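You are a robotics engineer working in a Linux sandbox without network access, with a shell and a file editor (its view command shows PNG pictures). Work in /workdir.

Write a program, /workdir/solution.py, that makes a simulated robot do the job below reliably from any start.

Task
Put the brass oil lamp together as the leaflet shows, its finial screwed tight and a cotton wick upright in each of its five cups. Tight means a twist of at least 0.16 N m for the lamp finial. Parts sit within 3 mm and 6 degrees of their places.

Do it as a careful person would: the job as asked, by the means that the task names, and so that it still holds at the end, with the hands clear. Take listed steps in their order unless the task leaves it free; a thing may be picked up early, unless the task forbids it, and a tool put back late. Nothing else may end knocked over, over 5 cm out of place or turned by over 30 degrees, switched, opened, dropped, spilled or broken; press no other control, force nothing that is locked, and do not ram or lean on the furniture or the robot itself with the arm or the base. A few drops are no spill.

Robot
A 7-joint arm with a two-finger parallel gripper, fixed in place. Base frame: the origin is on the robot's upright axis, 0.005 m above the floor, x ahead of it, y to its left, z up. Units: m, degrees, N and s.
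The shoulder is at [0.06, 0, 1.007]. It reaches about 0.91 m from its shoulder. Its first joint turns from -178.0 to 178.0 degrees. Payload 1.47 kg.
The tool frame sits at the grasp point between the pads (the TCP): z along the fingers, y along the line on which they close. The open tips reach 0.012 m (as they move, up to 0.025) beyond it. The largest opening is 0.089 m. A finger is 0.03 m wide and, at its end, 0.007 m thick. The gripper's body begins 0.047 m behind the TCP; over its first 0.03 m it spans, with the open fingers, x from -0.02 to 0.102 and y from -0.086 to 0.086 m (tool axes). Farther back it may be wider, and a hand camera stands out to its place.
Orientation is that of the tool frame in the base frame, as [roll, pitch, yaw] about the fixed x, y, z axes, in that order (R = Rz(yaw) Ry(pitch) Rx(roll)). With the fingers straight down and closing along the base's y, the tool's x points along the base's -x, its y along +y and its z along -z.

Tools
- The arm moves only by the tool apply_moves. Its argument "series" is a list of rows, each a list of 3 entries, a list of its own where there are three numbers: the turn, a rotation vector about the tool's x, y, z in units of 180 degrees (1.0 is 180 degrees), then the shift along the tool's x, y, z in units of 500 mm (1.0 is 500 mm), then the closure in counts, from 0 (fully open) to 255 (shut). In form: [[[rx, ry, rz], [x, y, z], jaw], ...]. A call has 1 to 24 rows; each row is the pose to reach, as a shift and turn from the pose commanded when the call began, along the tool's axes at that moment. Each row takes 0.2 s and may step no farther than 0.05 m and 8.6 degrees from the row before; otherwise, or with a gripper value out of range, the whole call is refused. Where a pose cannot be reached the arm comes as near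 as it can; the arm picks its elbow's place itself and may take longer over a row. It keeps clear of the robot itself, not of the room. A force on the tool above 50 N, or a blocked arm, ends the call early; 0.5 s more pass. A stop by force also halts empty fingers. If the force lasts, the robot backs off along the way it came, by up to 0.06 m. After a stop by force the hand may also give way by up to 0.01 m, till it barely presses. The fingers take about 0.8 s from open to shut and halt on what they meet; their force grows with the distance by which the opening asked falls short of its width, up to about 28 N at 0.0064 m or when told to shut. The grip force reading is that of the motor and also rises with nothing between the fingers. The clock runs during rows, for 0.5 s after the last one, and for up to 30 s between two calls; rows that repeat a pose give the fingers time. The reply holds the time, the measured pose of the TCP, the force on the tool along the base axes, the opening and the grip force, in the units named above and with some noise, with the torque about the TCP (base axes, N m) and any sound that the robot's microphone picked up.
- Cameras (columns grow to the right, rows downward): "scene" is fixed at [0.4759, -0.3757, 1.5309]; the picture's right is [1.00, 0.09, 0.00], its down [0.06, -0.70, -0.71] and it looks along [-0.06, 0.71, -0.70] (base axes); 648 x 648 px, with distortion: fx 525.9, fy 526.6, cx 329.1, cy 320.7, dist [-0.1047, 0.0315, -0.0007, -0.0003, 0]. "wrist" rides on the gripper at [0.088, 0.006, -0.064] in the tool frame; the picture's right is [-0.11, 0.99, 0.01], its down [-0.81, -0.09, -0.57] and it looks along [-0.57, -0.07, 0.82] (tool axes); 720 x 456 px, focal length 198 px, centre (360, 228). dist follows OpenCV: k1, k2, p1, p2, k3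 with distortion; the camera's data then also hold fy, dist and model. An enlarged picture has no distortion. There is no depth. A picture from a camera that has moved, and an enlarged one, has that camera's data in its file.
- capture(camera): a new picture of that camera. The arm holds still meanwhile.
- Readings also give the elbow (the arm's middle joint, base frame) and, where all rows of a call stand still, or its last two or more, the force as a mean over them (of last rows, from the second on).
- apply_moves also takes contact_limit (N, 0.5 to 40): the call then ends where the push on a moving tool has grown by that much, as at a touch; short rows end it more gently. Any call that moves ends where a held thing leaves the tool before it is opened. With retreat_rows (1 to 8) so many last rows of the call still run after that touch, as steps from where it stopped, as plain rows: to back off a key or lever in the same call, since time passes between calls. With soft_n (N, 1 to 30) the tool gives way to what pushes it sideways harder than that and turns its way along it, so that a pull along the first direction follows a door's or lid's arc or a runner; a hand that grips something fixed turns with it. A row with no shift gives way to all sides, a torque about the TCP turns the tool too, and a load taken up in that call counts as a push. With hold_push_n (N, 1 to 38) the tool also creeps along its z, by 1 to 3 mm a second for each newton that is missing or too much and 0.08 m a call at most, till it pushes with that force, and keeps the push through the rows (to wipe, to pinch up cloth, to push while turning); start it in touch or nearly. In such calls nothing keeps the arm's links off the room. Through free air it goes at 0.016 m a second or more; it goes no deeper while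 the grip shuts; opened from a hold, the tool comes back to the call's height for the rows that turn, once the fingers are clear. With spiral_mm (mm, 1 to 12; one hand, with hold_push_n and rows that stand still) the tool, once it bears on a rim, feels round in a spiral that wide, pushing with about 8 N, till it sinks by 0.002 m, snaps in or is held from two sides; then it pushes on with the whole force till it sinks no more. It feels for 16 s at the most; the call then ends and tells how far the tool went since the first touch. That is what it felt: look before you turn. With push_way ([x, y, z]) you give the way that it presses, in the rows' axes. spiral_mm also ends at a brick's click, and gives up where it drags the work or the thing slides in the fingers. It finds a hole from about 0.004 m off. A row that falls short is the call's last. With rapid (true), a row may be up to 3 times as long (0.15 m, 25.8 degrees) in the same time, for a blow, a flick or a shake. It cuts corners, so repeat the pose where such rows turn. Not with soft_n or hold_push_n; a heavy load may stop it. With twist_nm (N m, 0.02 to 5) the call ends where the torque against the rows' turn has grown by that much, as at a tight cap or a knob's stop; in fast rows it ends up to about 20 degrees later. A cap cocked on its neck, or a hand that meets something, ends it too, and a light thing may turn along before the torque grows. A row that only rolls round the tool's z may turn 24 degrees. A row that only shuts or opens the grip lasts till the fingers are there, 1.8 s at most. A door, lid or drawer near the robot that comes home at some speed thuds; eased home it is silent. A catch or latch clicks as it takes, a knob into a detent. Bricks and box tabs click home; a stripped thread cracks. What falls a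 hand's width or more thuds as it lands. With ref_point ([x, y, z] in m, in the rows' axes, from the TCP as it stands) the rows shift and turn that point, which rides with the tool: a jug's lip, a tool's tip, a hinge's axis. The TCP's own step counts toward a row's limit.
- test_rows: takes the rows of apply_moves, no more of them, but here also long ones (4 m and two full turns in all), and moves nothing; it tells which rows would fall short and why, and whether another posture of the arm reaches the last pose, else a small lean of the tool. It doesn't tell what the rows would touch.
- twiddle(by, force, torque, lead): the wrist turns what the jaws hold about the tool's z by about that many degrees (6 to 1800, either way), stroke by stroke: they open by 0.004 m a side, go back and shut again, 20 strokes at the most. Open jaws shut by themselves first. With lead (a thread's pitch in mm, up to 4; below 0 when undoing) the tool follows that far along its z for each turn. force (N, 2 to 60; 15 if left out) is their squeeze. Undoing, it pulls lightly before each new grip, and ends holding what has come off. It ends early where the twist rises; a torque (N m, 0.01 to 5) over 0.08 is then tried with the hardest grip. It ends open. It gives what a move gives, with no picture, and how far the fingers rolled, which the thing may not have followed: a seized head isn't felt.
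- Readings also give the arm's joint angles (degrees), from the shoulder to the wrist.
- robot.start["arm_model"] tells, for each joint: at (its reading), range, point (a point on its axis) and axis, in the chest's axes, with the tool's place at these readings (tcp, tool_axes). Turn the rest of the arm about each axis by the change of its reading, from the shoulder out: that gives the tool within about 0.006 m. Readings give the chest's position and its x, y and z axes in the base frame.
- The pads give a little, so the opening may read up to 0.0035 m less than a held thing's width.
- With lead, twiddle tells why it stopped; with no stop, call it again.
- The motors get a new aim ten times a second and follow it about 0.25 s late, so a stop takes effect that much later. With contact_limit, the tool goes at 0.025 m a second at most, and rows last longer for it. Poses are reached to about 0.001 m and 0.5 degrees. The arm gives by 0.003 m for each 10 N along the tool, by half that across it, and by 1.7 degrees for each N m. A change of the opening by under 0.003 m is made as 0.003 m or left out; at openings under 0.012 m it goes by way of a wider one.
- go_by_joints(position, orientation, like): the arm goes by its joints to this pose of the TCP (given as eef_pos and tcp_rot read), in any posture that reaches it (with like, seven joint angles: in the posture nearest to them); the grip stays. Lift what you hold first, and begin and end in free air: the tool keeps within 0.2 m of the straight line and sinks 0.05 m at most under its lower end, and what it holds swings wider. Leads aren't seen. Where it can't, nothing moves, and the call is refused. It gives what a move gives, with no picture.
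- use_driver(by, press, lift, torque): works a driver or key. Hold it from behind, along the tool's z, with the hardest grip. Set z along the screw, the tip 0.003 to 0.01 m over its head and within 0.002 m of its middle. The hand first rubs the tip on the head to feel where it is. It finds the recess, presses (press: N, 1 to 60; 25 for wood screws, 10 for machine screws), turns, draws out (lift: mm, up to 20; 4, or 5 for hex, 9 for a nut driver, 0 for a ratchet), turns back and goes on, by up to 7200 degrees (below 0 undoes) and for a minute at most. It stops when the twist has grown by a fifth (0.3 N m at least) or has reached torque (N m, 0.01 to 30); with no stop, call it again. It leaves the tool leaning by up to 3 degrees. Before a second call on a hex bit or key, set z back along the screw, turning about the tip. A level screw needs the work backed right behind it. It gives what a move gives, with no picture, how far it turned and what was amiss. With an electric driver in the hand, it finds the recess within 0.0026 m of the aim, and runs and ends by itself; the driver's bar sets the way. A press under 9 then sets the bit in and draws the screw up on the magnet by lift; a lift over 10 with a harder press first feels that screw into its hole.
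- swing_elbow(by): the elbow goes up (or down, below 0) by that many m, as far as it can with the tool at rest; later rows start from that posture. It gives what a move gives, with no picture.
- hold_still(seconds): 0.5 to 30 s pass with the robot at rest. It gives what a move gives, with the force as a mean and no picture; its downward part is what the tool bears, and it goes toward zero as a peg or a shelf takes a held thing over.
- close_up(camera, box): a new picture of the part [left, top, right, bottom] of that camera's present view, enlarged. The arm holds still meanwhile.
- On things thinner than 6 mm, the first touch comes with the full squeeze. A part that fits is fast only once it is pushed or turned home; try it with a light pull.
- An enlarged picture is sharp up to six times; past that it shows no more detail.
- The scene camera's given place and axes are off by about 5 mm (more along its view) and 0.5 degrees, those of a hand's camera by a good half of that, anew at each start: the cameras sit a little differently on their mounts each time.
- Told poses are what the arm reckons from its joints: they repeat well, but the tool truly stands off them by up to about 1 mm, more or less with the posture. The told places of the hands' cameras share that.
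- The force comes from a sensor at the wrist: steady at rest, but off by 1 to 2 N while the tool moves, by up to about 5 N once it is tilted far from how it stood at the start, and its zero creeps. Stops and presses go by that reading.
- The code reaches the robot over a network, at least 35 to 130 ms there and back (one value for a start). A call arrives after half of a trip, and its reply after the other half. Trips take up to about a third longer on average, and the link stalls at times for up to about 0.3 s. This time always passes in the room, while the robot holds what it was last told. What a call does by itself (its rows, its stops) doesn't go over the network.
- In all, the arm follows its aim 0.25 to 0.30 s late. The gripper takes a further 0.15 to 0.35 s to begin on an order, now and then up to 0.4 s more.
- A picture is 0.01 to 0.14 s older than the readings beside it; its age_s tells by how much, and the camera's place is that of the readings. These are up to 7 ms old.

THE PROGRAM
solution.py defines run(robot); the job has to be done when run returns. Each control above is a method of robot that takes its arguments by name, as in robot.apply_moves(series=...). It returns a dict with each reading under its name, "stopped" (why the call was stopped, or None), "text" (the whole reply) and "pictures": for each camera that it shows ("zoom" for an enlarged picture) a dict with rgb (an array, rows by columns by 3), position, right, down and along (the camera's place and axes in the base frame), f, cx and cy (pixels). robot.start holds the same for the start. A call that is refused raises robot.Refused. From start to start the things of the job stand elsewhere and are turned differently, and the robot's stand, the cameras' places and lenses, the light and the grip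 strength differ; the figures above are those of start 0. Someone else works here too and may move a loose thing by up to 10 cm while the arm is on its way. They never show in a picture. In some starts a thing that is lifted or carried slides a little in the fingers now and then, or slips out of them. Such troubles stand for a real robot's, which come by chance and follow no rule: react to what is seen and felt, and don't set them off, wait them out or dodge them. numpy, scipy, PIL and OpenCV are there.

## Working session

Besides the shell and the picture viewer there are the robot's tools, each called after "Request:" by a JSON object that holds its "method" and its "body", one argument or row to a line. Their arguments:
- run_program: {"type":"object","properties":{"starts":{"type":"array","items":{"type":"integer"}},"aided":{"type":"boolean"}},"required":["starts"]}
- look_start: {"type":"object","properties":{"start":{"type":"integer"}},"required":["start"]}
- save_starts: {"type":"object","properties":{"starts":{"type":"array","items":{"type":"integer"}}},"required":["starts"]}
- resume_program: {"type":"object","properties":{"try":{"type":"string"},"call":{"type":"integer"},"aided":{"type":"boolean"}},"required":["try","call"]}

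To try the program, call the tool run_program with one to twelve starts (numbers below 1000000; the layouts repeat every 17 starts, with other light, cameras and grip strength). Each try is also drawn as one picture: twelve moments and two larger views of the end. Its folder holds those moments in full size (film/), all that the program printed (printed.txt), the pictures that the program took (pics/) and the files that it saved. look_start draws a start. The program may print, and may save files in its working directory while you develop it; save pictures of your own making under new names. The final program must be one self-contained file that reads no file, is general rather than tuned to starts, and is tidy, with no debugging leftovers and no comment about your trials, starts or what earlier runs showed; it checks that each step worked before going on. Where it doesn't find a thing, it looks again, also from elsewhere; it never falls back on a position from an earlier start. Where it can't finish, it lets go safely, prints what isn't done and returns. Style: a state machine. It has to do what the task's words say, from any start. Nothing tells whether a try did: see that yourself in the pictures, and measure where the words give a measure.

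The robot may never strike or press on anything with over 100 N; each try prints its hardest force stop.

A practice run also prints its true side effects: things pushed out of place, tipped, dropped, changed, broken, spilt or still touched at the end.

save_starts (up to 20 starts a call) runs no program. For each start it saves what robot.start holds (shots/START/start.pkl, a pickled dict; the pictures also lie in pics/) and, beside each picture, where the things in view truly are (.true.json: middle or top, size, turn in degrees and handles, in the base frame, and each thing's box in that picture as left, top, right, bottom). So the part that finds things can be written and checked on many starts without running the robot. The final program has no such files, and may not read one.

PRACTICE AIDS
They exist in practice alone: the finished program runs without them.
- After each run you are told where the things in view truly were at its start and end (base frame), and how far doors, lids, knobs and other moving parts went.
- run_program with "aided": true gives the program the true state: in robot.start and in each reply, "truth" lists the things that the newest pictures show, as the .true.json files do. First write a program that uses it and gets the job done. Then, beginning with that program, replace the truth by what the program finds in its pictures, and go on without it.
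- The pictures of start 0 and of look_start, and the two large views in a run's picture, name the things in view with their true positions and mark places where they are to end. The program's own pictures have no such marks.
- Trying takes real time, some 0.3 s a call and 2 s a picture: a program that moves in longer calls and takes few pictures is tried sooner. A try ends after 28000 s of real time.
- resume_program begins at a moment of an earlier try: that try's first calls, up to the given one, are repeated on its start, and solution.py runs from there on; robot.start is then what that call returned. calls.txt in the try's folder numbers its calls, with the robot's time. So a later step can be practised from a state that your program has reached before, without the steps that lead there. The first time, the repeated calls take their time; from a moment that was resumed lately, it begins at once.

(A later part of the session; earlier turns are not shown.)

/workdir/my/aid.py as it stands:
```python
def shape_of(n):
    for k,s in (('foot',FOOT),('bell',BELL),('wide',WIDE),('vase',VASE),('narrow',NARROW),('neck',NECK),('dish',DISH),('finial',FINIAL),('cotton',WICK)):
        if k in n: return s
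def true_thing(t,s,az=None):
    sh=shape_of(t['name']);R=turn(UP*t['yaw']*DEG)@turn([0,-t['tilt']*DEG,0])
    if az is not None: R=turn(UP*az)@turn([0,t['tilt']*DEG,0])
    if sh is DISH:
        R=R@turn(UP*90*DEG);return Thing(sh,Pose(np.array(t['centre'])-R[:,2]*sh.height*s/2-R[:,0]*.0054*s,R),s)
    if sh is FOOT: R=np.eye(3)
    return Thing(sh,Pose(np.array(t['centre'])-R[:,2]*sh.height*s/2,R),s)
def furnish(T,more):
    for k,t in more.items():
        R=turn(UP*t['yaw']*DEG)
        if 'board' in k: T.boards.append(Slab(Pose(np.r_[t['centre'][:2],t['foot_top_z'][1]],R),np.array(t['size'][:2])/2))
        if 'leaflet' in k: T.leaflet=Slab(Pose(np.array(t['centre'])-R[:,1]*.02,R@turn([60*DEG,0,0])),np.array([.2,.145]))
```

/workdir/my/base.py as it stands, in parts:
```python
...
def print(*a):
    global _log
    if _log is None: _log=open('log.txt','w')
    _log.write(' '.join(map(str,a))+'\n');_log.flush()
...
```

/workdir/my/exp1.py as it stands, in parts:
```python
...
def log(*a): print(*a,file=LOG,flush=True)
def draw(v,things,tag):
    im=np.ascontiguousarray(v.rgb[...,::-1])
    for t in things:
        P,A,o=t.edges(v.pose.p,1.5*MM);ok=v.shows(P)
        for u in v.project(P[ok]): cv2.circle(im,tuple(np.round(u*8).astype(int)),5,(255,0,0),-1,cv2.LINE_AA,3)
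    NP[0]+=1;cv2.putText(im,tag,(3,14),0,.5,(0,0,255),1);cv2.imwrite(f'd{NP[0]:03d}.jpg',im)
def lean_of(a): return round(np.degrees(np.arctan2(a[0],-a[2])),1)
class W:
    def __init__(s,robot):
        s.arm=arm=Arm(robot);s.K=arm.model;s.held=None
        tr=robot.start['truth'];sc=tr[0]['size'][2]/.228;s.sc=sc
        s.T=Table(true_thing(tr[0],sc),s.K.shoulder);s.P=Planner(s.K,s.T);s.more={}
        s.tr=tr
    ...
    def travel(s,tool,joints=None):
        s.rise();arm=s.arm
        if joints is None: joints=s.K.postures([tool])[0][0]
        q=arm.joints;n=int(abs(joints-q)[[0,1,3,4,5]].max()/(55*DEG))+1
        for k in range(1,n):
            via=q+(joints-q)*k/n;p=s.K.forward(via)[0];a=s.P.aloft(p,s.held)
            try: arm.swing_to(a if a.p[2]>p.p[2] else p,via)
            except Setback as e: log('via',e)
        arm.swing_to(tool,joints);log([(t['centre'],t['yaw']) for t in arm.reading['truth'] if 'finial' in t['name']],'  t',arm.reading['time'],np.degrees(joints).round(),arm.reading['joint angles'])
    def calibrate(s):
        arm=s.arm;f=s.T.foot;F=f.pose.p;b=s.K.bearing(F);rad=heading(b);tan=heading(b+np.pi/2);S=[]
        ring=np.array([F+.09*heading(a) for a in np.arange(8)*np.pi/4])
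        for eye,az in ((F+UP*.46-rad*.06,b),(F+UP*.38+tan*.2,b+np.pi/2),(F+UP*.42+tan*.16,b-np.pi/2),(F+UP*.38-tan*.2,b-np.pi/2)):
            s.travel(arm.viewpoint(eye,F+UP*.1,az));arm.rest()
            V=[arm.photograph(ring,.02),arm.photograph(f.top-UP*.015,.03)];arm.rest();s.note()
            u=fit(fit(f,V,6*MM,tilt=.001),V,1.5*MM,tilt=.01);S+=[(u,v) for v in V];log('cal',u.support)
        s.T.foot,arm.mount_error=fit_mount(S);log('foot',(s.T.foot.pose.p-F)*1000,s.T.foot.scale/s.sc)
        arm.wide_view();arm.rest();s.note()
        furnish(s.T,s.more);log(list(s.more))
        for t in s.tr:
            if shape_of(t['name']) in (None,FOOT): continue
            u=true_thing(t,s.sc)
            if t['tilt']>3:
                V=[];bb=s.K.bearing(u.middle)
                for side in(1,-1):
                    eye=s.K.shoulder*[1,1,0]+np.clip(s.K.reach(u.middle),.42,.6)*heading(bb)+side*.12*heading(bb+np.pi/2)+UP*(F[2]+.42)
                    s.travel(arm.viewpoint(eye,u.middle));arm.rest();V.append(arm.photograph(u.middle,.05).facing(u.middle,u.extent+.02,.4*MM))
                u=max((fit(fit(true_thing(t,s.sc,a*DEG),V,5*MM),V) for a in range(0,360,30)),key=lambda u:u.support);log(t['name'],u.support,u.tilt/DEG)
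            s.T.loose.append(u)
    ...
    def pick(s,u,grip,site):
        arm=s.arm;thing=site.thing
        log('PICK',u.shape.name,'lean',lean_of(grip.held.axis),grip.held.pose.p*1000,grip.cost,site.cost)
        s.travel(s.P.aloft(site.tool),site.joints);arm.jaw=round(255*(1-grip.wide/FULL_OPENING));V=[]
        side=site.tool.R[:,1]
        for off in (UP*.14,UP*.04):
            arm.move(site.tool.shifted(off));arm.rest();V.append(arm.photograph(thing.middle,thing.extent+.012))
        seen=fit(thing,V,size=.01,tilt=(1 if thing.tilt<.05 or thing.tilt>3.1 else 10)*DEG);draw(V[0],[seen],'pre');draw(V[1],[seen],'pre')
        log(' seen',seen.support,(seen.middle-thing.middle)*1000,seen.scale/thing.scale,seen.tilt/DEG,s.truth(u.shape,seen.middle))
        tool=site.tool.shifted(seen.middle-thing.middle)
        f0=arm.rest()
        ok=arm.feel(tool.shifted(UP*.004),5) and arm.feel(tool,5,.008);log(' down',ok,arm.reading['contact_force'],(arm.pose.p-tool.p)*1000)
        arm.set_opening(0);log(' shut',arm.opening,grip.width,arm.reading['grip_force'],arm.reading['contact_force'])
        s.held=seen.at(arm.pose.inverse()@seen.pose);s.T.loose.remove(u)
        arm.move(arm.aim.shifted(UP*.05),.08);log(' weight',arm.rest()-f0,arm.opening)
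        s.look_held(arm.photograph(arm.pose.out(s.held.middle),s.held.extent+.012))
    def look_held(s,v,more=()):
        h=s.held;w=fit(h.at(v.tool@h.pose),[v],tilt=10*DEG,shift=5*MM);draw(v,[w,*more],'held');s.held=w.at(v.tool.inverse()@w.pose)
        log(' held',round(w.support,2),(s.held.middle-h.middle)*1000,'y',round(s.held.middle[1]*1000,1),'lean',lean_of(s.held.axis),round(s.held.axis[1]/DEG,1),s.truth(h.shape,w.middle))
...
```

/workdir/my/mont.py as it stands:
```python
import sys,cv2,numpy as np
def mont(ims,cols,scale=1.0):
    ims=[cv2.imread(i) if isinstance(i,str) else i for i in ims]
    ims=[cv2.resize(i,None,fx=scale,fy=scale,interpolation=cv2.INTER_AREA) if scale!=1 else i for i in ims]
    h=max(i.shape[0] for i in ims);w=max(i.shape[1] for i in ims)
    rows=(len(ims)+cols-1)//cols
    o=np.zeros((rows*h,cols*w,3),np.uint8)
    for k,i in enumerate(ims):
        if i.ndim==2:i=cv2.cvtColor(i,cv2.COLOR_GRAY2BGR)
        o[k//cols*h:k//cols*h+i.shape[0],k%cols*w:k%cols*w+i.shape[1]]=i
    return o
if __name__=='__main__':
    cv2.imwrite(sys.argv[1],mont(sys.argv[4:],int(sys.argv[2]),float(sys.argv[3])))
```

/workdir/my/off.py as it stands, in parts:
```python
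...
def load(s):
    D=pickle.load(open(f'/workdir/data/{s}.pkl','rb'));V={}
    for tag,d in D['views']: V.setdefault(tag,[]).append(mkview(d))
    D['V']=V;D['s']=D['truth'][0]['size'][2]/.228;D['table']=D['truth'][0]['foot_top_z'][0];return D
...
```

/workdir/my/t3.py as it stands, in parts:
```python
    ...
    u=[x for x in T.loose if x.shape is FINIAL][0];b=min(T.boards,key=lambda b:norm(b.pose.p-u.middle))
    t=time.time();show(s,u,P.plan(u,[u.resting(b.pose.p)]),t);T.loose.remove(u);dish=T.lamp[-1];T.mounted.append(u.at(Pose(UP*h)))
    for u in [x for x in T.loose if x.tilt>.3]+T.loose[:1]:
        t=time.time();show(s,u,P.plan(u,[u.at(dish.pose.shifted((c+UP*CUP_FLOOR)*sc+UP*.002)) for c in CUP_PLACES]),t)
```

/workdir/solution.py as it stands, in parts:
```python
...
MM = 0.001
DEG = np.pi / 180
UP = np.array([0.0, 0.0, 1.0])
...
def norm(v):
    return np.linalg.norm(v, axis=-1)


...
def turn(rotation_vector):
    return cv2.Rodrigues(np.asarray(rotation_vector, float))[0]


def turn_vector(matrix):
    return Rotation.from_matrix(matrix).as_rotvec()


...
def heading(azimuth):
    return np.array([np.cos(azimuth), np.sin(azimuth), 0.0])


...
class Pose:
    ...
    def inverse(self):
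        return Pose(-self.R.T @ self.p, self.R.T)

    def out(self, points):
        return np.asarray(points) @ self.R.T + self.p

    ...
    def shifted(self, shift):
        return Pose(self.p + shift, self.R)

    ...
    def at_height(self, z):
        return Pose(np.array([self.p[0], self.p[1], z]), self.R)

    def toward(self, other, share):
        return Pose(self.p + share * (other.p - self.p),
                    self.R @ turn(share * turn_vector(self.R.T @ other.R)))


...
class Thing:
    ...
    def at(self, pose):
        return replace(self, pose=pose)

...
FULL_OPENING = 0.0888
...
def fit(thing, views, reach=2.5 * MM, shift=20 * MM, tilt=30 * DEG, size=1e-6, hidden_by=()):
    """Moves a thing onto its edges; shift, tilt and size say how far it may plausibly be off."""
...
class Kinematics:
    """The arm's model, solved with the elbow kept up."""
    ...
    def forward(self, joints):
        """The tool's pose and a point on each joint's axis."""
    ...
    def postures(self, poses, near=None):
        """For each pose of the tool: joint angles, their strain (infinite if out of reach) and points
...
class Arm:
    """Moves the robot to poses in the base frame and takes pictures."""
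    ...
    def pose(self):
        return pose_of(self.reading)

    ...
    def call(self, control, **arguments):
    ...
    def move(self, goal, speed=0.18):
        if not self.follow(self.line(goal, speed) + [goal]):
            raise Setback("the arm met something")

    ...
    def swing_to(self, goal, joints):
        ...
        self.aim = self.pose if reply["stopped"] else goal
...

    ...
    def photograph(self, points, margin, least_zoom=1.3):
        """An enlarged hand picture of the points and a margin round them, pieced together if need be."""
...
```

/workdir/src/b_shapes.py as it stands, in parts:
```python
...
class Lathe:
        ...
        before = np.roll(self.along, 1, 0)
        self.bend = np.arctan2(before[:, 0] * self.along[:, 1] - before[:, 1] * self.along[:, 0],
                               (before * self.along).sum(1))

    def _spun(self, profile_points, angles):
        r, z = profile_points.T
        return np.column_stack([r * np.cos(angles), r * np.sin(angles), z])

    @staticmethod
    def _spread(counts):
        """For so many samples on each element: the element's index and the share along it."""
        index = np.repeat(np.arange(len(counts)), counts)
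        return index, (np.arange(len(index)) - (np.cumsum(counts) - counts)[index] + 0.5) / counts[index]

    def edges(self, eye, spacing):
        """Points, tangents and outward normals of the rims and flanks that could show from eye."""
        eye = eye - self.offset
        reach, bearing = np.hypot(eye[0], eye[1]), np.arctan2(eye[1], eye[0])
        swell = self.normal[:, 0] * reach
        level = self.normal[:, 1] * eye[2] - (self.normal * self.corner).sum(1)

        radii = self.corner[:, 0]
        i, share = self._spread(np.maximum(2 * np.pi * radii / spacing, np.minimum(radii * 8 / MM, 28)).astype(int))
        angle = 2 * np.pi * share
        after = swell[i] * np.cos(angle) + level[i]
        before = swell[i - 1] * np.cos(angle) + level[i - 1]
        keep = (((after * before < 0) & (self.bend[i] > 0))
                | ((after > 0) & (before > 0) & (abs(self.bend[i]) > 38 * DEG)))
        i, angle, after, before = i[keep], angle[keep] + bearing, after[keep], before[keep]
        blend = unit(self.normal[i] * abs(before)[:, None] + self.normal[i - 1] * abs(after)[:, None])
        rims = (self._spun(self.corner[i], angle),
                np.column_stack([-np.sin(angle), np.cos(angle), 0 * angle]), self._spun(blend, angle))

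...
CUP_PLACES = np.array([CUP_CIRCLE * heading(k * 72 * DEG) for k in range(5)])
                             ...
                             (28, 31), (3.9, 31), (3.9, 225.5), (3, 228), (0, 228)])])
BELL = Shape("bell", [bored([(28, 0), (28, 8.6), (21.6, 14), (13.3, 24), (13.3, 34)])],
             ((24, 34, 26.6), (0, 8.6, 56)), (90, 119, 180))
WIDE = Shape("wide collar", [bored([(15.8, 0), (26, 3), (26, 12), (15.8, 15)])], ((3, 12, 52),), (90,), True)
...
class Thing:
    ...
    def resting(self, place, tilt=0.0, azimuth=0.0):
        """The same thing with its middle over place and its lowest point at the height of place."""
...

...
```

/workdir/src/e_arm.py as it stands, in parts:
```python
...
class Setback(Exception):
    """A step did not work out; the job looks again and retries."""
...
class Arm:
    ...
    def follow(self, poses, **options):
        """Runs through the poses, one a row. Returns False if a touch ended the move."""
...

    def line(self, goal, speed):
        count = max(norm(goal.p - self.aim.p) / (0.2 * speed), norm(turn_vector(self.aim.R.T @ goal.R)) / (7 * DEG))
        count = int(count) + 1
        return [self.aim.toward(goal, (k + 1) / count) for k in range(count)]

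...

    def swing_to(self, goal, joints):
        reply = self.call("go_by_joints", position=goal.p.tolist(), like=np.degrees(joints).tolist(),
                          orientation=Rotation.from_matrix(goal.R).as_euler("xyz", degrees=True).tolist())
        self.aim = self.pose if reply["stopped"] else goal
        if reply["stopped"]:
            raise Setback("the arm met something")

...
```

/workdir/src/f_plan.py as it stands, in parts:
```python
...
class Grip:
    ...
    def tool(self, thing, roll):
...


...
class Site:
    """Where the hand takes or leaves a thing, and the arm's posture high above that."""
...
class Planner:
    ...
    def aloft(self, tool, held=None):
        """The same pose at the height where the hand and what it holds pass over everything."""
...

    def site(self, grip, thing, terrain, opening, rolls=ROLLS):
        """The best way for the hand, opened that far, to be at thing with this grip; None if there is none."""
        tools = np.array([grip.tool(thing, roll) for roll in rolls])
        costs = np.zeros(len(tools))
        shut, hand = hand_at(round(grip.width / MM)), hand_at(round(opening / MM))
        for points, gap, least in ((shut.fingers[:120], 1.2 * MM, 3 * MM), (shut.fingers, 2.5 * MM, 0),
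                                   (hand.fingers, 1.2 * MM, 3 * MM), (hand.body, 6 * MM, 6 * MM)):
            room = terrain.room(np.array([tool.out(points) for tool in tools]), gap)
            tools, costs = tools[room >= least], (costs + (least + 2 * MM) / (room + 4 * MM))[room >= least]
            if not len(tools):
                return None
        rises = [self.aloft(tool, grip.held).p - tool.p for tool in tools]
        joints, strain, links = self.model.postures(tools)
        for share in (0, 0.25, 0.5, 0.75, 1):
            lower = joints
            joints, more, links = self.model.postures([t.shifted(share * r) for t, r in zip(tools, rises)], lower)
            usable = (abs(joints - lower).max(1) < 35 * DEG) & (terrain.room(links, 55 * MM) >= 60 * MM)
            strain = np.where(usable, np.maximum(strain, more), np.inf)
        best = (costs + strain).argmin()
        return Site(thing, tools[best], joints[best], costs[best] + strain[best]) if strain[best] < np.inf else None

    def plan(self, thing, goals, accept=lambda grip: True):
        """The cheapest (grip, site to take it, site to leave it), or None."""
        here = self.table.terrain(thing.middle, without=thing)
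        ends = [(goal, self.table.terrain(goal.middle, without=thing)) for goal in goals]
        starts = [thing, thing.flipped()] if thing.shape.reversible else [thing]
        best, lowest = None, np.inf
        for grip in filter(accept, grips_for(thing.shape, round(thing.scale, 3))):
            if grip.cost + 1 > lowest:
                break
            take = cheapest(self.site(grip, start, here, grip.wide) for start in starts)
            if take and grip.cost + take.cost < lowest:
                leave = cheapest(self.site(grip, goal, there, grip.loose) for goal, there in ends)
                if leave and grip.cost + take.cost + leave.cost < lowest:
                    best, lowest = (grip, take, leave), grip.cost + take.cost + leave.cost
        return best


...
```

Request:
{"method": "run_program", "body": {
  "starts": [1],
  "aided": true
}}

```text
start 1: the program crashed; ended at 53 s after 47 calls; force stops 0; side effects: samai bell is still touched; picture: runs/009_start1/film.png
truly, at the start (base frame, m): lamp foot middle [0.346, 0.354, 0.853], turned 43.0 degrees; lamp bell middle [0.157, 0.659, 0.766], turned 75.0 degrees; wide lamp collar middle [0.107, 0.401, 0.756], turned -131.0 degrees; lamp vase middle [0.23, 0.555, 0.777], turned 11.0 degrees; narrow lamp collar middle [0.154, 0.543, 0.756], turned -178.0 degrees; lamp neck middle [0.171, 0.418, 0.764], turned -47.0 degrees; lamp oil dish middle [0.605, 0.265, 0.767], turned -10.0 degrees; cotton wick middle [0.494, 0.297, 0.763], turned 100.0 degrees; cotton wick middle [0.496, 0.09, 0.763], turned 82.0 degrees; cotton wick middle [0.563, 0.128, 0.763], turned 35.0 degrees; cotton wick middle [0.444, 0.153, 0.763], turned -91.0 degrees; cotton wick middle [0.547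, 0.168, 0.763], turned -95.0 degrees; lamp finial middle [0.009, 0.585, 0.763], turned 126.0 degrees; lamp stem board middle [0.158, 0.575, 0.742], turned -46.0 degrees
truly, at the end (base frame, m): lamp foot middle [0.346, 0.354, 0.853], turned 43.0 degrees; lamp bell middle [0.156, 0.659, 1.034], turned 75.0 degrees; wide lamp collar middle [0.107, 0.401, 0.756], turned -131.0 degrees; lamp vase middle [0.23, 0.555, 0.777], turned 11.0 degrees; narrow lamp collar middle [0.154, 0.543, 0.756], turned -178.0 degrees; lamp neck middle [0.171, 0.418, 0.764], turned -47.0 degrees; lamp oil dish middle [0.605, 0.265, 0.767], turned -10.0 degrees; cotton wick middle [0.494, 0.297, 0.763], turned 100.0 degrees; cotton wick middle [0.496, 0.09, 0.763], turned 82.0 degrees; cotton wick middle [0.563, 0.128, 0.763], turned 35.0 degrees; cotton wick middle [0.444, 0.153, 0.763], turned -91.0 degrees; cotton wick middle [0.547, 0.168, 0.763], turned -95.0 degrees; lamp finial middle [0.007, 0.583, 0.763], turned -145.0 degrees; lamp stem board middle [0.158, 0.575, 0.742], turned -46.0 degrees; oil lamp leaflet middle [0.5, 0.645, 0.866], turned -45.0 degrees
Traceback (most recent call last):
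  File "solution.py", line 669, in call
    reply = getattr(self.robot, control)(**arguments)
Refused: it found no way there; nothing moved

The above exception was the direct cause of the following exception:

Traceback (most recent call last):
  File "solution.py", line 1081, in run
    g,a,b=w.P.plan(u,[goal]);w.pick(u,g,a);w.thread(g,b);h+=u.height
                                           ~~~~~~~~^^^^^
  File "solution.py", line 1069, in thread
    arm=s.arm;f,top=s.find_tip(site);at=s.upright(top,f.top);drop=f.top[2]-(site.thing.pose.p[2]+f.pose.p[2]-s.T.foot.pose.p[2])
                    ~~~~~~~~~~^^^^^^
  File "solution.py", line 1058, in find_tip
    s.travel(top.shifted(side*.04+back),site.joints)
    ~~~~~~~~^^^^^^^^^^^^^^^^^^^^^^^^^^^^^^^^^^^^^^^^
  File "solution.py", line 1009, in travel
    arm.swing_to(tool,joints);log([(t['centre'],t['yaw']) for t in arm.reading['truth'] if 'finial' in t['name']],'  t',arm.reading['time'],np.degrees(joints).round(),arm.reading['joint angles'])
    ~~~~~~~~~~~~^^^^^^^^^^^^^
  File "solution.py", line 707, in swing_to
    reply = self.call("go_by_joints", position=goal.p.tolist(), like=np.degrees(joints).tolist(),
  File "solution.py", line 671, in call
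    raise Setback(f"{control} was refused: {refusal}") from refusal
<run_path>.Setback: go_by_joints was refused: it found no way there; nothing moved
```

```bash
cd /workdir; cat runs/009_start1/log.txt
```

```text
[([0.009, 0.585, 0.763], 126.0)]   t 3.1 [ 53. -48.   0. 145.   0.  57.  -0.] [50.4, -48.2, 1.0, 144.5, 0.9, 57.2, -0.2]
cal 0.7968029734348382
[([0.009, 0.585, 0.763], 126.0)]   t 7.6 [ 72.   1.   0.  98. -17.  88. -70.] [66.0, 0.6, 5.7, 98.3, -17.6, 87.9, -67.8]
cal 0.7193279179937246
[([0.009, 0.585, 0.763], 126.0)]   t 14.6 [ 90.  22.   0.  82. -34. 104. 126.] [89.8, 22.0, -0.7, 81.6, -33.6, 104.1, 127.8]
cal 0.7203383025766674
[([0.009, 0.585, 0.763], 126.0)]   t 19.7 [31.  2.  0. 96. 18. 88. 66.] [41.0, 2.5, -10.4, 96.2, 17.8, 88.4, 68.0]
cal 0.7330930662823287
foot [ 0.35  0.21 -0.66] 1.0001966895064984
['lamp stem board', 'oil lamp leaflet', 'lamp wick board']
[([0.009, 0.585, 0.763], 126.0)]   t 26.3 [107.  -1.   0. 106.   0.  62.  -0.] [103.6, -1.5, 3.4, 106.6, -0.1, 61.5, 0.4]
[([0.009, 0.585, 0.763], 126.0)]   t 28.8 [ 84.  -1.   0. 106.   0.  62.  -0.] [88.9, -1.6, -5.0, 106.5, -0.2, 61.6, 0.3]
lamp finial 0.5562844341040927 89.78007852361034
PICK bell lean -50.0 [35.9   0.   40.51] 1.693808263835674 0.5816816903538469
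[([0.009, 0.585, 0.763], 126.0)]   t 36.0 [65. 40.  0. 56. 50. 89. 80.] [64.6, 39.2, 0.4, 60.4, 49.5, 86.8, 79.9]
 seen 0.6974372774534698 [-0.98  0.21 -0.13] 0.9972873335846926 0.19226854477737337 (array([ 0.98, -0.21,  0.13]), 0)
 down True [-0.4, 0.2, 0.3] [ 0.35 -0.06 -0.49]
 shut 0.0296 0.0274246 28.3 [-0.5, -0.3, 0.2]
 weight [ 0.03  0.11 -4.22] 0.0296
 held 0.68 [-0.38 -0.46  0.64] y -0.3 lean -49.9 -0.1 (array([ 1.03, -1.04, -0.36]), 0)
via go_by_joints was refused: it found no way there; nothing moved
```

```bash
cd /workdir && tail -5 runs/009_start1/calls.txt; cat > my/exp2.py <<'E'
def run(robot):
    arm=Arm(robot);K=arm.model;arm.jaw=255;P0=arm.pose;q0=arm.joints
    print(arm.reading['text'])
    def tr(tag,p,q=None):
        if q is None: q=K.postures([p],arm.joints)[0][0]
        try: arm.swing_to(p,q);print(tag,'ok',arm.reading['time'],arm.reading['joint angles'],arm.opening)
        except Setback as e: print(tag,e,np.degrees(q).round())
    tr('1cm',P0.shifted([0,-.01,0]))
    tr('5cm',P0.shifted([0,-.05,0]))
    for dq in ([-10,0,0,0,0,0,0],[0,0,0,0,0,0,-30],[0,0,0,0,-30,0,0],[-10,-10,0,6,-40,16,-63]):
        q=q0+np.radians(dq);p=K.forward(q)[0];print(p.p-P0.p);tr(str(dq),p,q);tr('back',P0,q0)
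        tr(' level',p.at_height(P0.p[2]),q);tr('back',P0,q0)
E
cat src/*.py my/aid.py my/exp2.py > solution.py
```

```text
41 47.5 s apply_moves
42 49.1 s apply_moves
43 50.2 s hold_still
44 50.2 s close_up
45 52.5 s apply_moves
```

Request:
{"method": "resume_program", "body": {
  "try": "009_start1",
  "call": 45,
  "aided": true
}}

```text
start 1: the program crashed; ended at 52 s after 0 calls; force stops 0; side effects: samai bell is still touched; picture: runs/010_start1/film.png
truly, at the start (base frame, m): lamp foot middle [0.346, 0.354, 0.853], turned 43.0 degrees; lamp bell middle [0.157, 0.659, 0.766], turned 75.0 degrees; wide lamp collar middle [0.107, 0.401, 0.756], turned -131.0 degrees; lamp vase middle [0.23, 0.555, 0.777], turned 11.0 degrees; narrow lamp collar middle [0.154, 0.543, 0.756], turned -178.0 degrees; lamp neck middle [0.171, 0.418, 0.764], turned -47.0 degrees; lamp oil dish middle [0.605, 0.265, 0.767], turned -10.0 degrees; cotton wick middle [0.494, 0.297, 0.763], turned 100.0 degrees; cotton wick middle [0.496, 0.09, 0.763], turned 82.0 degrees; cotton wick middle [0.563, 0.128, 0.763], turned 35.0 degrees; cotton wick middle [0.444, 0.153, 0.763], turned -91.0 degrees; cotton wick middle [0.547, 0.168, 0.763], turned -95.0 degrees; lamp finial middle [0.009, 0.585, 0.763], turned 126.0 degrees; lamp stem board middle [0.158, 0.575, 0.742], turned -46.0 degrees
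truly, at the end (base frame, m): lamp foot middle [0.346, 0.354, 0.853], turned 43.0 degrees; lamp bell middle [0.156, 0.659, 1.034], turned 75.0 degrees; wide lamp collar middle [0.107, 0.401, 0.756], turned -131.0 degrees; lamp vase middle [0.23, 0.555, 0.777], turned 11.0 degrees; narrow lamp collar middle [0.154, 0.543, 0.756], turned -178.0 degrees; lamp neck middle [0.171, 0.418, 0.764], turned -47.0 degrees; lamp oil dish middle [0.605, 0.265, 0.767], turned -10.0 degrees; cotton wick middle [0.494, 0.297, 0.763], turned 100.0 degrees; cotton wick middle [0.496, 0.09, 0.763], turned 82.0 degrees; cotton wick middle [0.563, 0.128, 0.763], turned 35.0 degrees; cotton wick middle [0.444, 0.153, 0.763], turned -91.0 degrees; cotton wick middle [0.547, 0.168, 0.763], turned -95.0 degrees; lamp finial middle [0.007, 0.583, 0.763], turned -145.0 degrees; lamp stem board middle [0.158, 0.575, 0.742], turned -46.0 degrees; oil lamp leaflet middle [0.5, 0.645, 0.866], turned -45.0 degrees
Traceback (most recent call last):
  File "solution.py", line 979, in run
    arm=Arm(robot);K=arm.model;arm.jaw=255;P0=arm.pose;q0=arm.joints
  File "solution.py", line 647, in __init__
    self.lens = View.of(robot.start["pictures"]["wrist"])
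                        ~~~~~~~~~~~~~~~~~~~~~~~^^^^^^^^^
KeyError: 'wrist'
```

```bash
cd /workdir && python3 -c "
import pickle
S=pickle.load(open('shots/7/start.pkl','rb'));print(S['arm_model']['tool_axes'],S['tcp_rot'])
S=pickle.load(open('shots/3/start.pkl','rb'));print(S['arm_model']['tool_axes'],S['tcp_rot'])
print(list(S))
"
cat >> my/aid.py <<'E'
def resumed_arm(robot):
    import pickle
    if 'wrist' in robot.start.get('pictures',{}) and 'arm_model' in robot.start and robot.start['time']<.1: return Arm(robot)
    S=pickle.load(open('/workdir/shots/0/start.pkl','rb'))
    r=robot.hold_still(seconds=.5)
    robot.start={**S,**r,'pictures':robot.capture(camera='wrist')['pictures'],'arm_model':S['arm_model']}
    arm=Arm(robot);arm.model=Kinematics(S)
    arm.jaw=255 if r['grip_force']>15 else round(255*(1-r['opening']/FULL_OPENING))
    return arm
E
sed -i 's/arm=Arm(robot)/arm=resumed_arm(robot)/' my/exp2.py; cat src/*.py my/aid.py my/exp2.py > solution.py
```

```text
[[-1.0, -0.0002, -0.0001], [-0.0002, 1.0, 0.0], [0.0001, 0.0, -1.0]] [-180.0, 0.0, -180.0]
[[-1.0, -0.0002, -0.0001], [-0.0002, 1.0, 0.0], [0.0001, 0.0, -1.0]] [-180.0, 0.0, 180.0]
['stopped', 'text', 'time', 'eef_pos', 'tcp_rot', 'contact_force', 'moment', 'opening', 'grip_force', 'joint angles', 'elbow', 'chest position', 'chest axes', 'pictures', 'arm_model']
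```

Request:
{"method": "resume_program", "body": {
  "try": "009_start1",
  "call": 45,
  "aided": true
}}

```text
start 1: the program ran to its end; ended at 79 s after 20 calls; force stops 0; side effects: none; picture: runs/011_start1/film.png
truly, at the start (base frame, m): lamp foot middle [0.346, 0.354, 0.853], turned 43.0 degrees; lamp bell middle [0.157, 0.659, 0.766], turned 75.0 degrees; wide lamp collar middle [0.107, 0.401, 0.756], turned -131.0 degrees; lamp vase middle [0.23, 0.555, 0.777], turned 11.0 degrees; narrow lamp collar middle [0.154, 0.543, 0.756], turned -178.0 degrees; lamp neck middle [0.171, 0.418, 0.764], turned -47.0 degrees; lamp oil dish middle [0.605, 0.265, 0.767], turned -10.0 degrees; cotton wick middle [0.494, 0.297, 0.763], turned 100.0 degrees; cotton wick middle [0.496, 0.09, 0.763], turned 82.0 degrees; cotton wick middle [0.563, 0.128, 0.763], turned 35.0 degrees; cotton wick middle [0.444, 0.153, 0.763], turned -91.0 degrees; cotton wick middle [0.547, 0.168, 0.763], turned -95.0 degrees; lamp finial middle [0.009, 0.585, 0.763], turned 126.0 degrees; lamp stem board middle [0.158, 0.575, 0.742], turned -46.0 degrees
truly, at the end (base frame, m): lamp foot middle [0.346, 0.354, 0.853], turned 43.0 degrees; lamp bell middle [0.269, 0.715, 0.756], turned 33.0 degrees; wide lamp collar middle [0.107, 0.401, 0.756], turned -131.0 degrees; lamp vase middle [0.23, 0.555, 0.777], turned 11.0 degrees; narrow lamp collar middle [0.154, 0.543, 0.756], turned -178.0 degrees; lamp neck middle [0.171, 0.418, 0.764], turned -47.0 degrees; lamp oil dish middle [0.605, 0.265, 0.767], turned -10.0 degrees; cotton wick middle [0.494, 0.297, 0.763], turned 100.0 degrees; cotton wick middle [0.496, 0.09, 0.763], turned 82.0 degrees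; cotton wick middle [0.563, 0.128, 0.763], turned 35.0 degrees; cotton wick middle [0.444, 0.153, 0.763], turned -91.0 degrees; cotton wick middle [0.547, 0.168, 0.763], turned -95.0 degrees; lamp finial middle [0.007, 0.583, 0.763], turned -145.0 degrees; lamp stem board middle [0.158, 0.575, 0.742], turned -46.0 degrees; oil lamp leaflet middle [0.504, 0.649, 0.866], turned -46.0 degrees
time: 53.5
eef_pos: [0.1632, 0.6559, 1.0699]
tcp_rot: [-179.9, 49.9, -20.8]
contact_force: [-0.5, 0.0, -3.8]
mean force: [-0.43, -0.06, -3.85]
moment: [-0.03, -0.11, -0.01]
opening: 0.0296
grip_force: 28.0
joint angles: [62.9, 39.4, 3.3, 57.4, 47.6, 88.2, 82.6]
elbow: [0.1599, 0.2029, 1.1999]
chest position: [0.0002, 0.0, 1.0068]
chest axes: [[1.0, 0.0, 0.0], [0.0, 1.0, -0.0001], [0.0, 0.0001, 1.0]]
1cm ok 54.4 [62.5, 36.6, 3.3, 61.9, 47.8, 87.4, 81.1] 0.0296
5cm ok 55.5 [60.8, 27.1, 3.0, 75.9, 48.4, 85.6, 76.6] 0.0296
[ 0.11265385 -0.02803207  0.00018178]
[-10, 0, 0, 0, 0, 0, 0] ok 56.6 [52.0, 39.6, 4.8, 57.3, 46.9, 88.0, 82.8] 0.0296
back ok 57.6 [62.5, 39.4, 3.8, 57.7, 47.6, 87.9, 82.7] 0.0293
 level ok 58.5 [53.8, 39.3, 1.9, 57.5, 48.5, 88.3, 82.1] 0.0293
back ok 60.3 [61.3, 39.4, 5.9, 57.7, 46.1, 87.5, 82.9] 0.0293
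[ 0.00034857 -0.00010194  0.00019213]
[0, 0, 0, 0, 0, 0, -30] ok 62.5 [61.6, 39.7, 5.6, 57.2, 46.3, 87.9, 53.2] 0.0293
back ok 63.8 [63.1, 39.4, 3.0, 57.4, 47.9, 88.3, 82.3] 0.0293
 level ok 65.2 [61.1, 39.3, 6.6, 57.9, 45.6, 87.2, 53.2] 0.0293
back ok 66.5 [62.5, 39.6, 4.0, 57.3, 47.4, 88.1, 82.8] 0.0293
[ 0.09158913 -0.05055423 -0.07131061]
[0, 0, 0, 0, -30, 0, 0] ok 67.9 [63.4, 39.8, 2.2, 56.8, 18.5, 88.7, 82.2] 0.0289
back ok 69.3 [61.7, 39.5, 5.6, 57.4, 46.2, 87.6, 83.3] 0.0289
 level ok 70.9 [59.0, 51.6, 19.9, 25.9, 5.0, 106.7, 91.6] 0.0289
back ok 72.5 [62.5, 39.6, 4.1, 57.3, 47.1, 88.0, 82.9] 0.0285
[ 0.17088949 -0.19384134 -0.02734757]
[-10, -10, 0, 6, -40, 16, -63] the arm met something [ 53.  29.   3.  63.   8. 104.  20.]
back ok 75.0 [61.5, 40.0, 5.9, 56.5, 46.0, 88.2, 83.3] 0.0
 level ok 76.9 [50.1, 31.5, 7.8, 55.9, 6.0, 109.5, 21.7] 0.0
back ok 79.0 [62.2, 39.3, 4.8, 57.7, 46.8, 87.7, 83.1] 0.0
```

```bash
cd /workdir && python3 - <<'E'
s=open('my/exp1.py').read()
open('my/exp0.py','w').write(s[:s.index('def run(robot)')].replace("s.arm=arm=Arm(robot)","s.arm=arm=resumed_arm(robot)").replace("tr=robot.start['truth']","tr=pickle.load(open('/workdir/data/%d.pkl'%LAY,'rb'))['truth'] if robot.start['time']>.1 else robot.start['truth']"))
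open('my/exp1.py','w').write(s[s.index('def run(robot)'):])
E
cat > my/exp2.py <<'E'
LAY=1
def run(robot):
    w=W(robot);arm=w.arm;K=w.K
    t=[t for t in robot.hold_still(seconds=.5)['truth'] if 'bell' in t['name']][0]
    u=true_thing(t,w.sc);u=fit(u,[arm.photograph(u.middle,.05)],6*MM);w.held=u.at(arm.pose.inverse()@u.pose)
    def look(tag): log(tag,arm.opening,arm.reading['grip_force']);w.look_held(arm.photograph(arm.pose.out(w.held.middle),w.held.extent+.004))
    P0=arm.aim;q0=arm.joints
    look('start');arm.call('hold_still',seconds=10);look('still 10')
    try:
        for k in range(2):
            arm.move(P0.shifted([-.08,0,0]));arm.move(P0);look('rows x')
        arm.move(P0.shifted([0,0,.1]));arm.move(P0);look('rows z')
        for dq in ([10,0,0,0,0,0,0],[10,0,0,0,0,0,0],[0,0,0,0,0,0,-30],[0,0,0,0,0,0,-30]):
            q=q0+np.radians(dq);arm.swing_to(K.forward(q)[0],q);arm.swing_to(P0,q0);look(str(dq))
    except Setback as e: log(e,arm.reading['text'])
E
cat src/*.py my/aid.py my/exp0.py my/exp2.py > solution.py
```

```text
(no output)
```

Request:
{"method": "resume_program", "body": {
  "try": "009_start1",
  "call": 43,
  "aided": true
}}

```text
start 1: the program ran to its end; ended at 89 s after 28 calls; force stops 0; side effects: samai bell is still touched; picture: runs/012_start1/film.png
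truly, at the start (base frame, m): lamp foot middle [0.346, 0.354, 0.853], turned 43.0 degrees; lamp bell middle [0.157, 0.659, 0.766], turned 75.0 degrees; wide lamp collar middle [0.107, 0.401, 0.756], turned -131.0 degrees; lamp vase middle [0.23, 0.555, 0.777], turned 11.0 degrees; narrow lamp collar middle [0.154, 0.543, 0.756], turned -178.0 degrees; lamp neck middle [0.171, 0.418, 0.764], turned -47.0 degrees; lamp oil dish middle [0.605, 0.265, 0.767], turned -10.0 degrees; cotton wick middle [0.494, 0.297, 0.763], turned 100.0 degrees; cotton wick middle [0.496, 0.09, 0.763], turned 82.0 degrees; cotton wick middle [0.563, 0.128, 0.763], turned 35.0 degrees; cotton wick middle [0.444, 0.153, 0.763], turned -91.0 degrees; cotton wick middle [0.547, 0.168, 0.763], turned -95.0 degrees; lamp finial middle [0.009, 0.585, 0.763], turned 126.0 degrees; lamp stem board middle [0.158, 0.575, 0.742], turned -46.0 degrees
truly, at the end (base frame, m): lamp foot middle [0.346, 0.354, 0.853], turned 43.0 degrees; lamp bell middle [0.156, 0.659, 0.812], turned 79.0 degrees; wide lamp collar middle [0.107, 0.401, 0.756], turned -131.0 degrees; lamp vase middle [0.23, 0.555, 0.777], turned 11.0 degrees; narrow lamp collar middle [0.154, 0.543, 0.756], turned -178.0 degrees; lamp neck middle [0.171, 0.418, 0.764], turned -47.0 degrees; lamp oil dish middle [0.605, 0.265, 0.767], turned -10.0 degrees; cotton wick middle [0.494, 0.297, 0.763], turned 100.0 degrees; cotton wick middle [0.496, 0.09, 0.763], turned 82.0 degrees; cotton wick middle [0.563, 0.128, 0.763], turned 35.0 degrees; cotton wick middle [0.444, 0.153, 0.763], turned -91.0 degrees; cotton wick middle [0.547, 0.168, 0.763], turned -95.0 degrees; lamp finial middle [0.007, 0.583, 0.763], turned -145.0 degrees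; lamp stem board middle [0.158, 0.575, 0.742], turned -46.0 degrees; oil lamp leaflet middle [0.5, 0.645, 0.866], turned -45.0 degrees
```

```bash
cd /workdir; cat runs/012_start1/log.txt; python3 my/mont.py my/a.png 2 1 runs/009_start1/d00[12].jpg runs/012_start1/d001.jpg $(ls runs/012_start1/d*.jpg | tail -1)
```

```text
start 0.0296 27.7
 held 0.71 [ 0.26  0.06 -0.41] y -0.7 lean -50.4 -0.1 (array([ 2.08, -1.79,  2.15]), 0)
still 10 0.0296 27.4
 held 0.71 [0.01 0.01 0.  ] y -0.7 lean -50.4 -0.1 (array([ 2.08, -1.79,  2.17]), 0)
rows x 0.0296 27.8
 held 0.71 [-0.02 -0.01  0.02] y -0.7 lean -50.3 -0.0 (array([ 2.58, -1.26,  2.91]), 0)
rows x 0.0296 27.9
 held 0.7 [ 0.02  0.   -0.01] y -0.7 lean -50.4 -0.0 (array([ 1.98, -1.42,  3.04]), 0)
rows z 0.0296 28.3
 held 0.71 [ 0.   -0.    0.03] y -0.7 lean -50.4 -0.1 (array([ 2.19, -1.55,  2.68]), 0)
[10, 0, 0, 0, 0, 0, 0] 0.0289 27.7
 held 0.69 [ 1.07 -0.03  0.72] y -0.7 lean -51.1 0.1 (array([ 2.18, -1.62,  2.55]), 1)
[10, 0, 0, 0, 0, 0, 0] 0.0289 27.9
 held 0.7 [0.13 0.05 0.31] y -0.7 lean -49.9 -0.0 (array([ 1.73, -1.33,  2.27]), 0)
[0, 0, 0, 0, 0, 0, -30] 0.0289 27.5
 held 0.7 [ 0.02 -0.01  0.02] y -0.7 lean -50.0 -0.1 (array([ 2.48, -1.95,  3.16]), 0)
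[0, 0, 0, 0, 0, 0, -30] 0.0277 28.1
 held 0.77 [1.96 0.28 1.87] y -0.4 lean -49.6 -1.5 (array([ 1.39, -1.91,  3.23]), 1)
```

View /workdir/my/a.png

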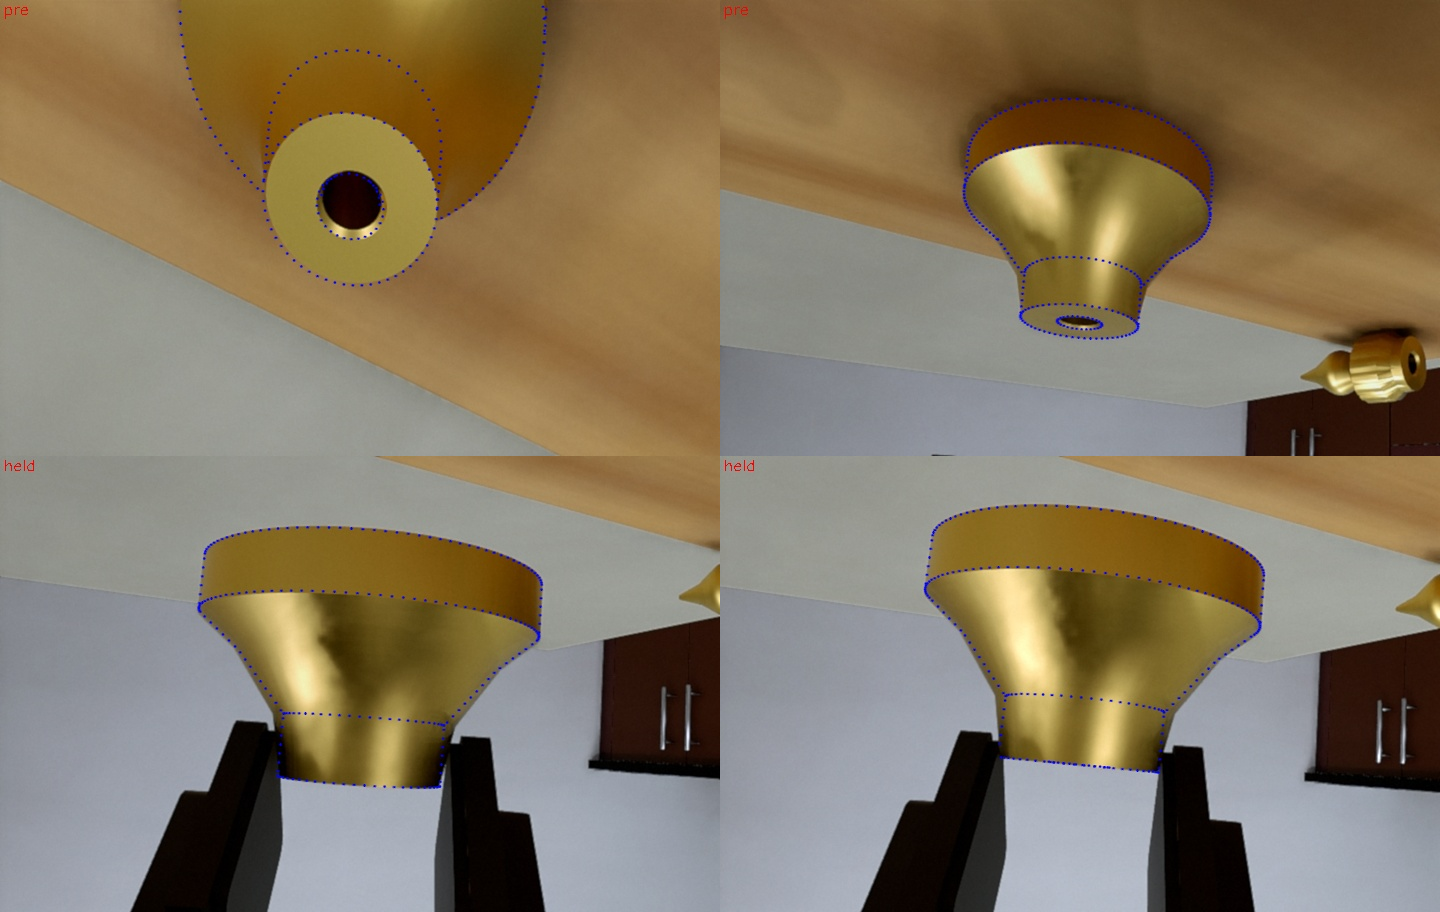

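```bash
cd /workdir && python3 - <<'E'
s=open('src/b_shapes.py').read()
s=s.replace('''(21.6, 14), (13.3, 24), (13.3, 34)])],
             ((24, 34, 26.6), (0, 8.6, 56)), (90, 119, 180))''','''(21.6, 14), (14.8, 24), (13.2, 34)])],
             ((0, 8.6, 56),), (90, 119, 180))''')
open('src/b_shapes.py','w').write(s)
s=open('src/f_plan.py').read()
s=s.replace("def site(self, grip, thing, terrain, opening, rolls=ROLLS):","def site(self, grip, thing, terrain, opening, coming_from, rolls=ROLLS):")
s=s.replace('''        best = (costs + strain).argmin()
        return Site(thing, tools[best], joints[best], costs[best] + strain[best]) if strain[best] < np.inf else None

    def plan(self, thing, goals, accept''','''        costs += strain + 0.12 * norm((joints - coming_from)[:, 4:])
        best = costs.argmin()
        return Site(thing, tools[best], joints[best], costs[best]) if costs[best] < np.inf else None

    def route(self, start, start_joints, goal, goal_joints, held):
        """Rows of a sweep round the shoulder, aloft, that ends in the given posture; None if there is none."""
        share = np.linspace(0, 1, 25)
        bearings, reaches = (np.interp(share, (0, 1), measure(np.array([start.p, goal.p])))
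                             for measure in (self.model.bearing, self.model.reach))
        near = start_joints + share[:, None] * (goal_joints - start_joints)
        least = np.angle(complex(*goal.R[:2, 1]) * complex(*start.R[:2, 1]).conjugate())
        best, lowest = None, np.inf
        for spin, detour in itertools.product((least, least - np.copysign(2 * np.pi, least)),
                                              (0, -0.06, 0.06, -0.12, 0.12, -0.2, 0.2, -0.28)):
            unspun = Pose(goal.p, turn(-UP * spin) @ goal.R)
            poses = []
            for s, bearing, reach in zip(share, bearings, reaches + detour * np.sin(np.pi * share)):
                between = start.toward(unspun, s)
                pose = Pose(self.model.shoulder + reach * heading(bearing), turn(UP * spin * s) @ between.R)
                poses.append(pose.at_height(max(between.p[2], self.aloft(pose, held).p[2])))
            joints, strain, _ = self.model.postures(poses[1:-1], near[1:-1])
            jump = abs(np.diff([start_joints, *joints, goal_joints], axis=0)[:, 3:]).max()
            cost = strain.mean() + 3 * abs(detour) + 0.2 * abs(spin) + jump
            if jump < 40 * DEG and cost < lowest:
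                best, lowest = [start, *poses[1:-1], goal], cost
        return best

    def plan(self, thing, goals, joints, accept''')
s=s.replace("self.site(grip, start, here, grip.wide)","self.site(grip, start, here, grip.wide, joints)").replace("self.site(grip, goal, there, grip.loose)","self.site(grip, goal, there, grip.loose, take.joints)")
open('src/f_plan.py','w').write(s)
s=open('src/e_arm.py').read()
a=s.index('    def line(self, goal, speed):');b=s.index('    def swing_to')
s=s[:a]+'''    @staticmethod
    def paced(path, speed):
        """The rows that run along a path of poses at that speed."""
        rows = np.cumsum([0] + [max(norm(b.p - a.p) / (0.2 * speed), norm(turn_vector(a.R.T @ b.R)) / (8 * DEG), 1e-6)
                                for a, b in zip(path, path[1:])])
        marks = np.interp(np.linspace(0, rows[-1], int(rows[-1]) + 2)[1:-1], rows, np.arange(len(path)))
        return [path[int(mark)].toward(path[int(mark) + 1], mark % 1) for mark in marks] + [path[-1]]

    def move(self, *path, speed=0.2):
        if not self.follow(self.paced([self.aim, *path], speed) + [path[-1]]):
            raise Setback(f"a move ended early: {self.reading['stopped']}")

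    def feel(self, goal, force, speed=0.025):
        """Moves slowly toward goal; returns False if it touched something first."""
        return self.follow(self.paced([self.aim, goal], speed), contact_limit=force)

'''+s[b:]
open('src/e_arm.py','w').write(s)
s=open('my/t3.py').read()
s=s.replace("P.plan(u,[goal])","P.plan(u,[goal],np.zeros(7))").replace("[u.resting(b.pose.p)])","[u.resting(b.pose.p)],np.zeros(7))").replace("for c in CUP_PLACES])","for c in CUP_PLACES],np.zeros(7))")
open('my/t3.py','w').write(s)
s=open('my/exp0.py').read()
a=s.index('        q=arm.joints;n=int');b=s.index('    def calibrate')
s=s[:a]+'''        r=s.P.route(arm.aim,arm.joints,tool,joints,s.held)
        if r: arm.move(*r[1:])
        else: log('NO ROUTE');arm.swing_to(tool,joints)
        log('  t',arm.reading['time'],np.degrees(joints).round(),arm.reading['joint angles'])
'''+s[b:]
s=s.replace("for off in (UP*.14,UP*.04):","for off in (UP*.09,UP*.03):")
s=s.replace("    NP[0]+=1;cv2","    NP[0]+=1;pickle.dump(dict(png=cv2.imencode('.png',v.rgb)[1],pose=(v.pose.p,v.pose.R),focal=v.focal,centre=v.centre,tool=(v.tool.p,v.tool.R),opening=v.opening,things=[(t.shape.name,t.pose.p,t.pose.R,t.scale) for t in things]),open(f'd{NP[0]:03d}.pkl','wb'));cv2")
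open('my/exp0.py','w').write(s)
s=open('my/exp1.py').read()
s=s.replace("w.P.plan(u,[goal])","w.P.plan(u,[goal],w.arm.joints)")
open('my/exp1.py','w').write(s)
E
python3 my/t3.py 1; cat src/*.py my/aid.py my/exp0.py my/exp1.py > solution.py
```

```text
1 bell 0 r 0.67 lean -40 [2.03 1.37 1.77] [57. 40. 86. 84.] [ 80.  24. 111.  38.] 1.8
1 wide c 0 r 0.4 lean -50 [2.   0.75 0.89] [130. -50.  80. -66.] [109. -46.  91. -60.] 4.1
1 vase 0 r 0.58 lean -50 [1.36 0.63 1.42] [ 61.  46. 104.  68.] [ 99.  44. 100.  60.] 8.3
1 narrow 0 r 0.55 lean -40 [1.84 0.58 1.44] [ 71.  35. 100.  60.] [97. 33. 97. 54.] 4.9
1 neck 0 r 0.43 lean 0 [1.85 0.55 1.13] [112.   1.  77.  -0.] [107.   0.  77. -22.] 9.7
1 oil di 0 r 0.6 lean 0 [0.9  0.5  1.23] [64.  0. 88.  6.] [106.   0.  78.   2.] 3.7
1 finial 90 NONE 0.59 3.2
1 wick 0 r 0.53 lean 0 [2.66 0.58 0.5 ] [86.  0. 83. 30.] [95.  0. 81. 44.] 4.1
```

Request:
{"method": "run_program", "body": {
  "starts": [1],
  "aided": true
}}

```text
start 1: the program crashed; ended at 36 s after 29 calls; force stops 0; side effects: none; picture: runs/013_start1/film.png
truly, at the start (base frame, m): lamp foot middle [0.346, 0.354, 0.853], turned 43.0 degrees; lamp bell middle [0.157, 0.659, 0.766], turned 75.0 degrees; wide lamp collar middle [0.107, 0.401, 0.756], turned -131.0 degrees; lamp vase middle [0.23, 0.555, 0.777], turned 11.0 degrees; narrow lamp collar middle [0.154, 0.543, 0.756], turned -178.0 degrees; lamp neck middle [0.171, 0.418, 0.764], turned -47.0 degrees; lamp oil dish middle [0.605, 0.265, 0.767], turned -10.0 degrees; cotton wick middle [0.494, 0.297, 0.763], turned 100.0 degrees; cotton wick middle [0.496, 0.09, 0.763], turned 82.0 degrees; cotton wick middle [0.563, 0.128, 0.763], turned 35.0 degrees; cotton wick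 middle [0.444, 0.153, 0.763], turned -91.0 degrees; cotton wick middle [0.547, 0.168, 0.763], turned -95.0 degrees; lamp finial middle [0.009, 0.585, 0.763], turned 126.0 degrees; lamp stem board middle [0.158, 0.575, 0.742], turned -46.0 degrees
truly, at the end (base frame, m): lamp foot middle [0.346, 0.354, 0.853], turned 43.0 degrees; lamp bell middle [0.157, 0.659, 0.766], turned 75.0 degrees; wide lamp collar middle [0.107, 0.401, 0.756], turned -131.0 degrees; lamp vase middle [0.23, 0.555, 0.777], turned 11.0 degrees; narrow lamp collar middle [0.154, 0.543, 0.756], turned -178.0 degrees; lamp neck middle [0.171, 0.418, 0.764], turned -47.0 degrees; lamp oil dish middle [0.605, 0.265, 0.767], turned -10.0 degrees; cotton wick middle [0.494, 0.297, 0.763], turned 100.0 degrees; cotton wick middle [0.496, 0.09, 0.763], turned 82.0 degrees; cotton wick middle [0.563, 0.128, 0.763], turned 35.0 degrees; cotton wick middle [0.444, 0.153, 0.763], turned -91.0 degrees; cotton wick middle [0.547, 0.168, 0.763], turned -95.0 degrees; lamp finial middle [0.009, 0.585, 0.763], turned 126.0 degrees; lamp stem board middle [0.158, 0.575, 0.742], turned -46.0 degrees
Traceback (most recent call last):
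  File "solution.py", line 1115, in run
    g,a,b=w.P.plan(u,[goal],w.arm.joints);w.pick(u,g,a);w.thread(g,b);h+=u.height
    ^^^^^
TypeError: cannot unpack non-iterable NoneType object
```

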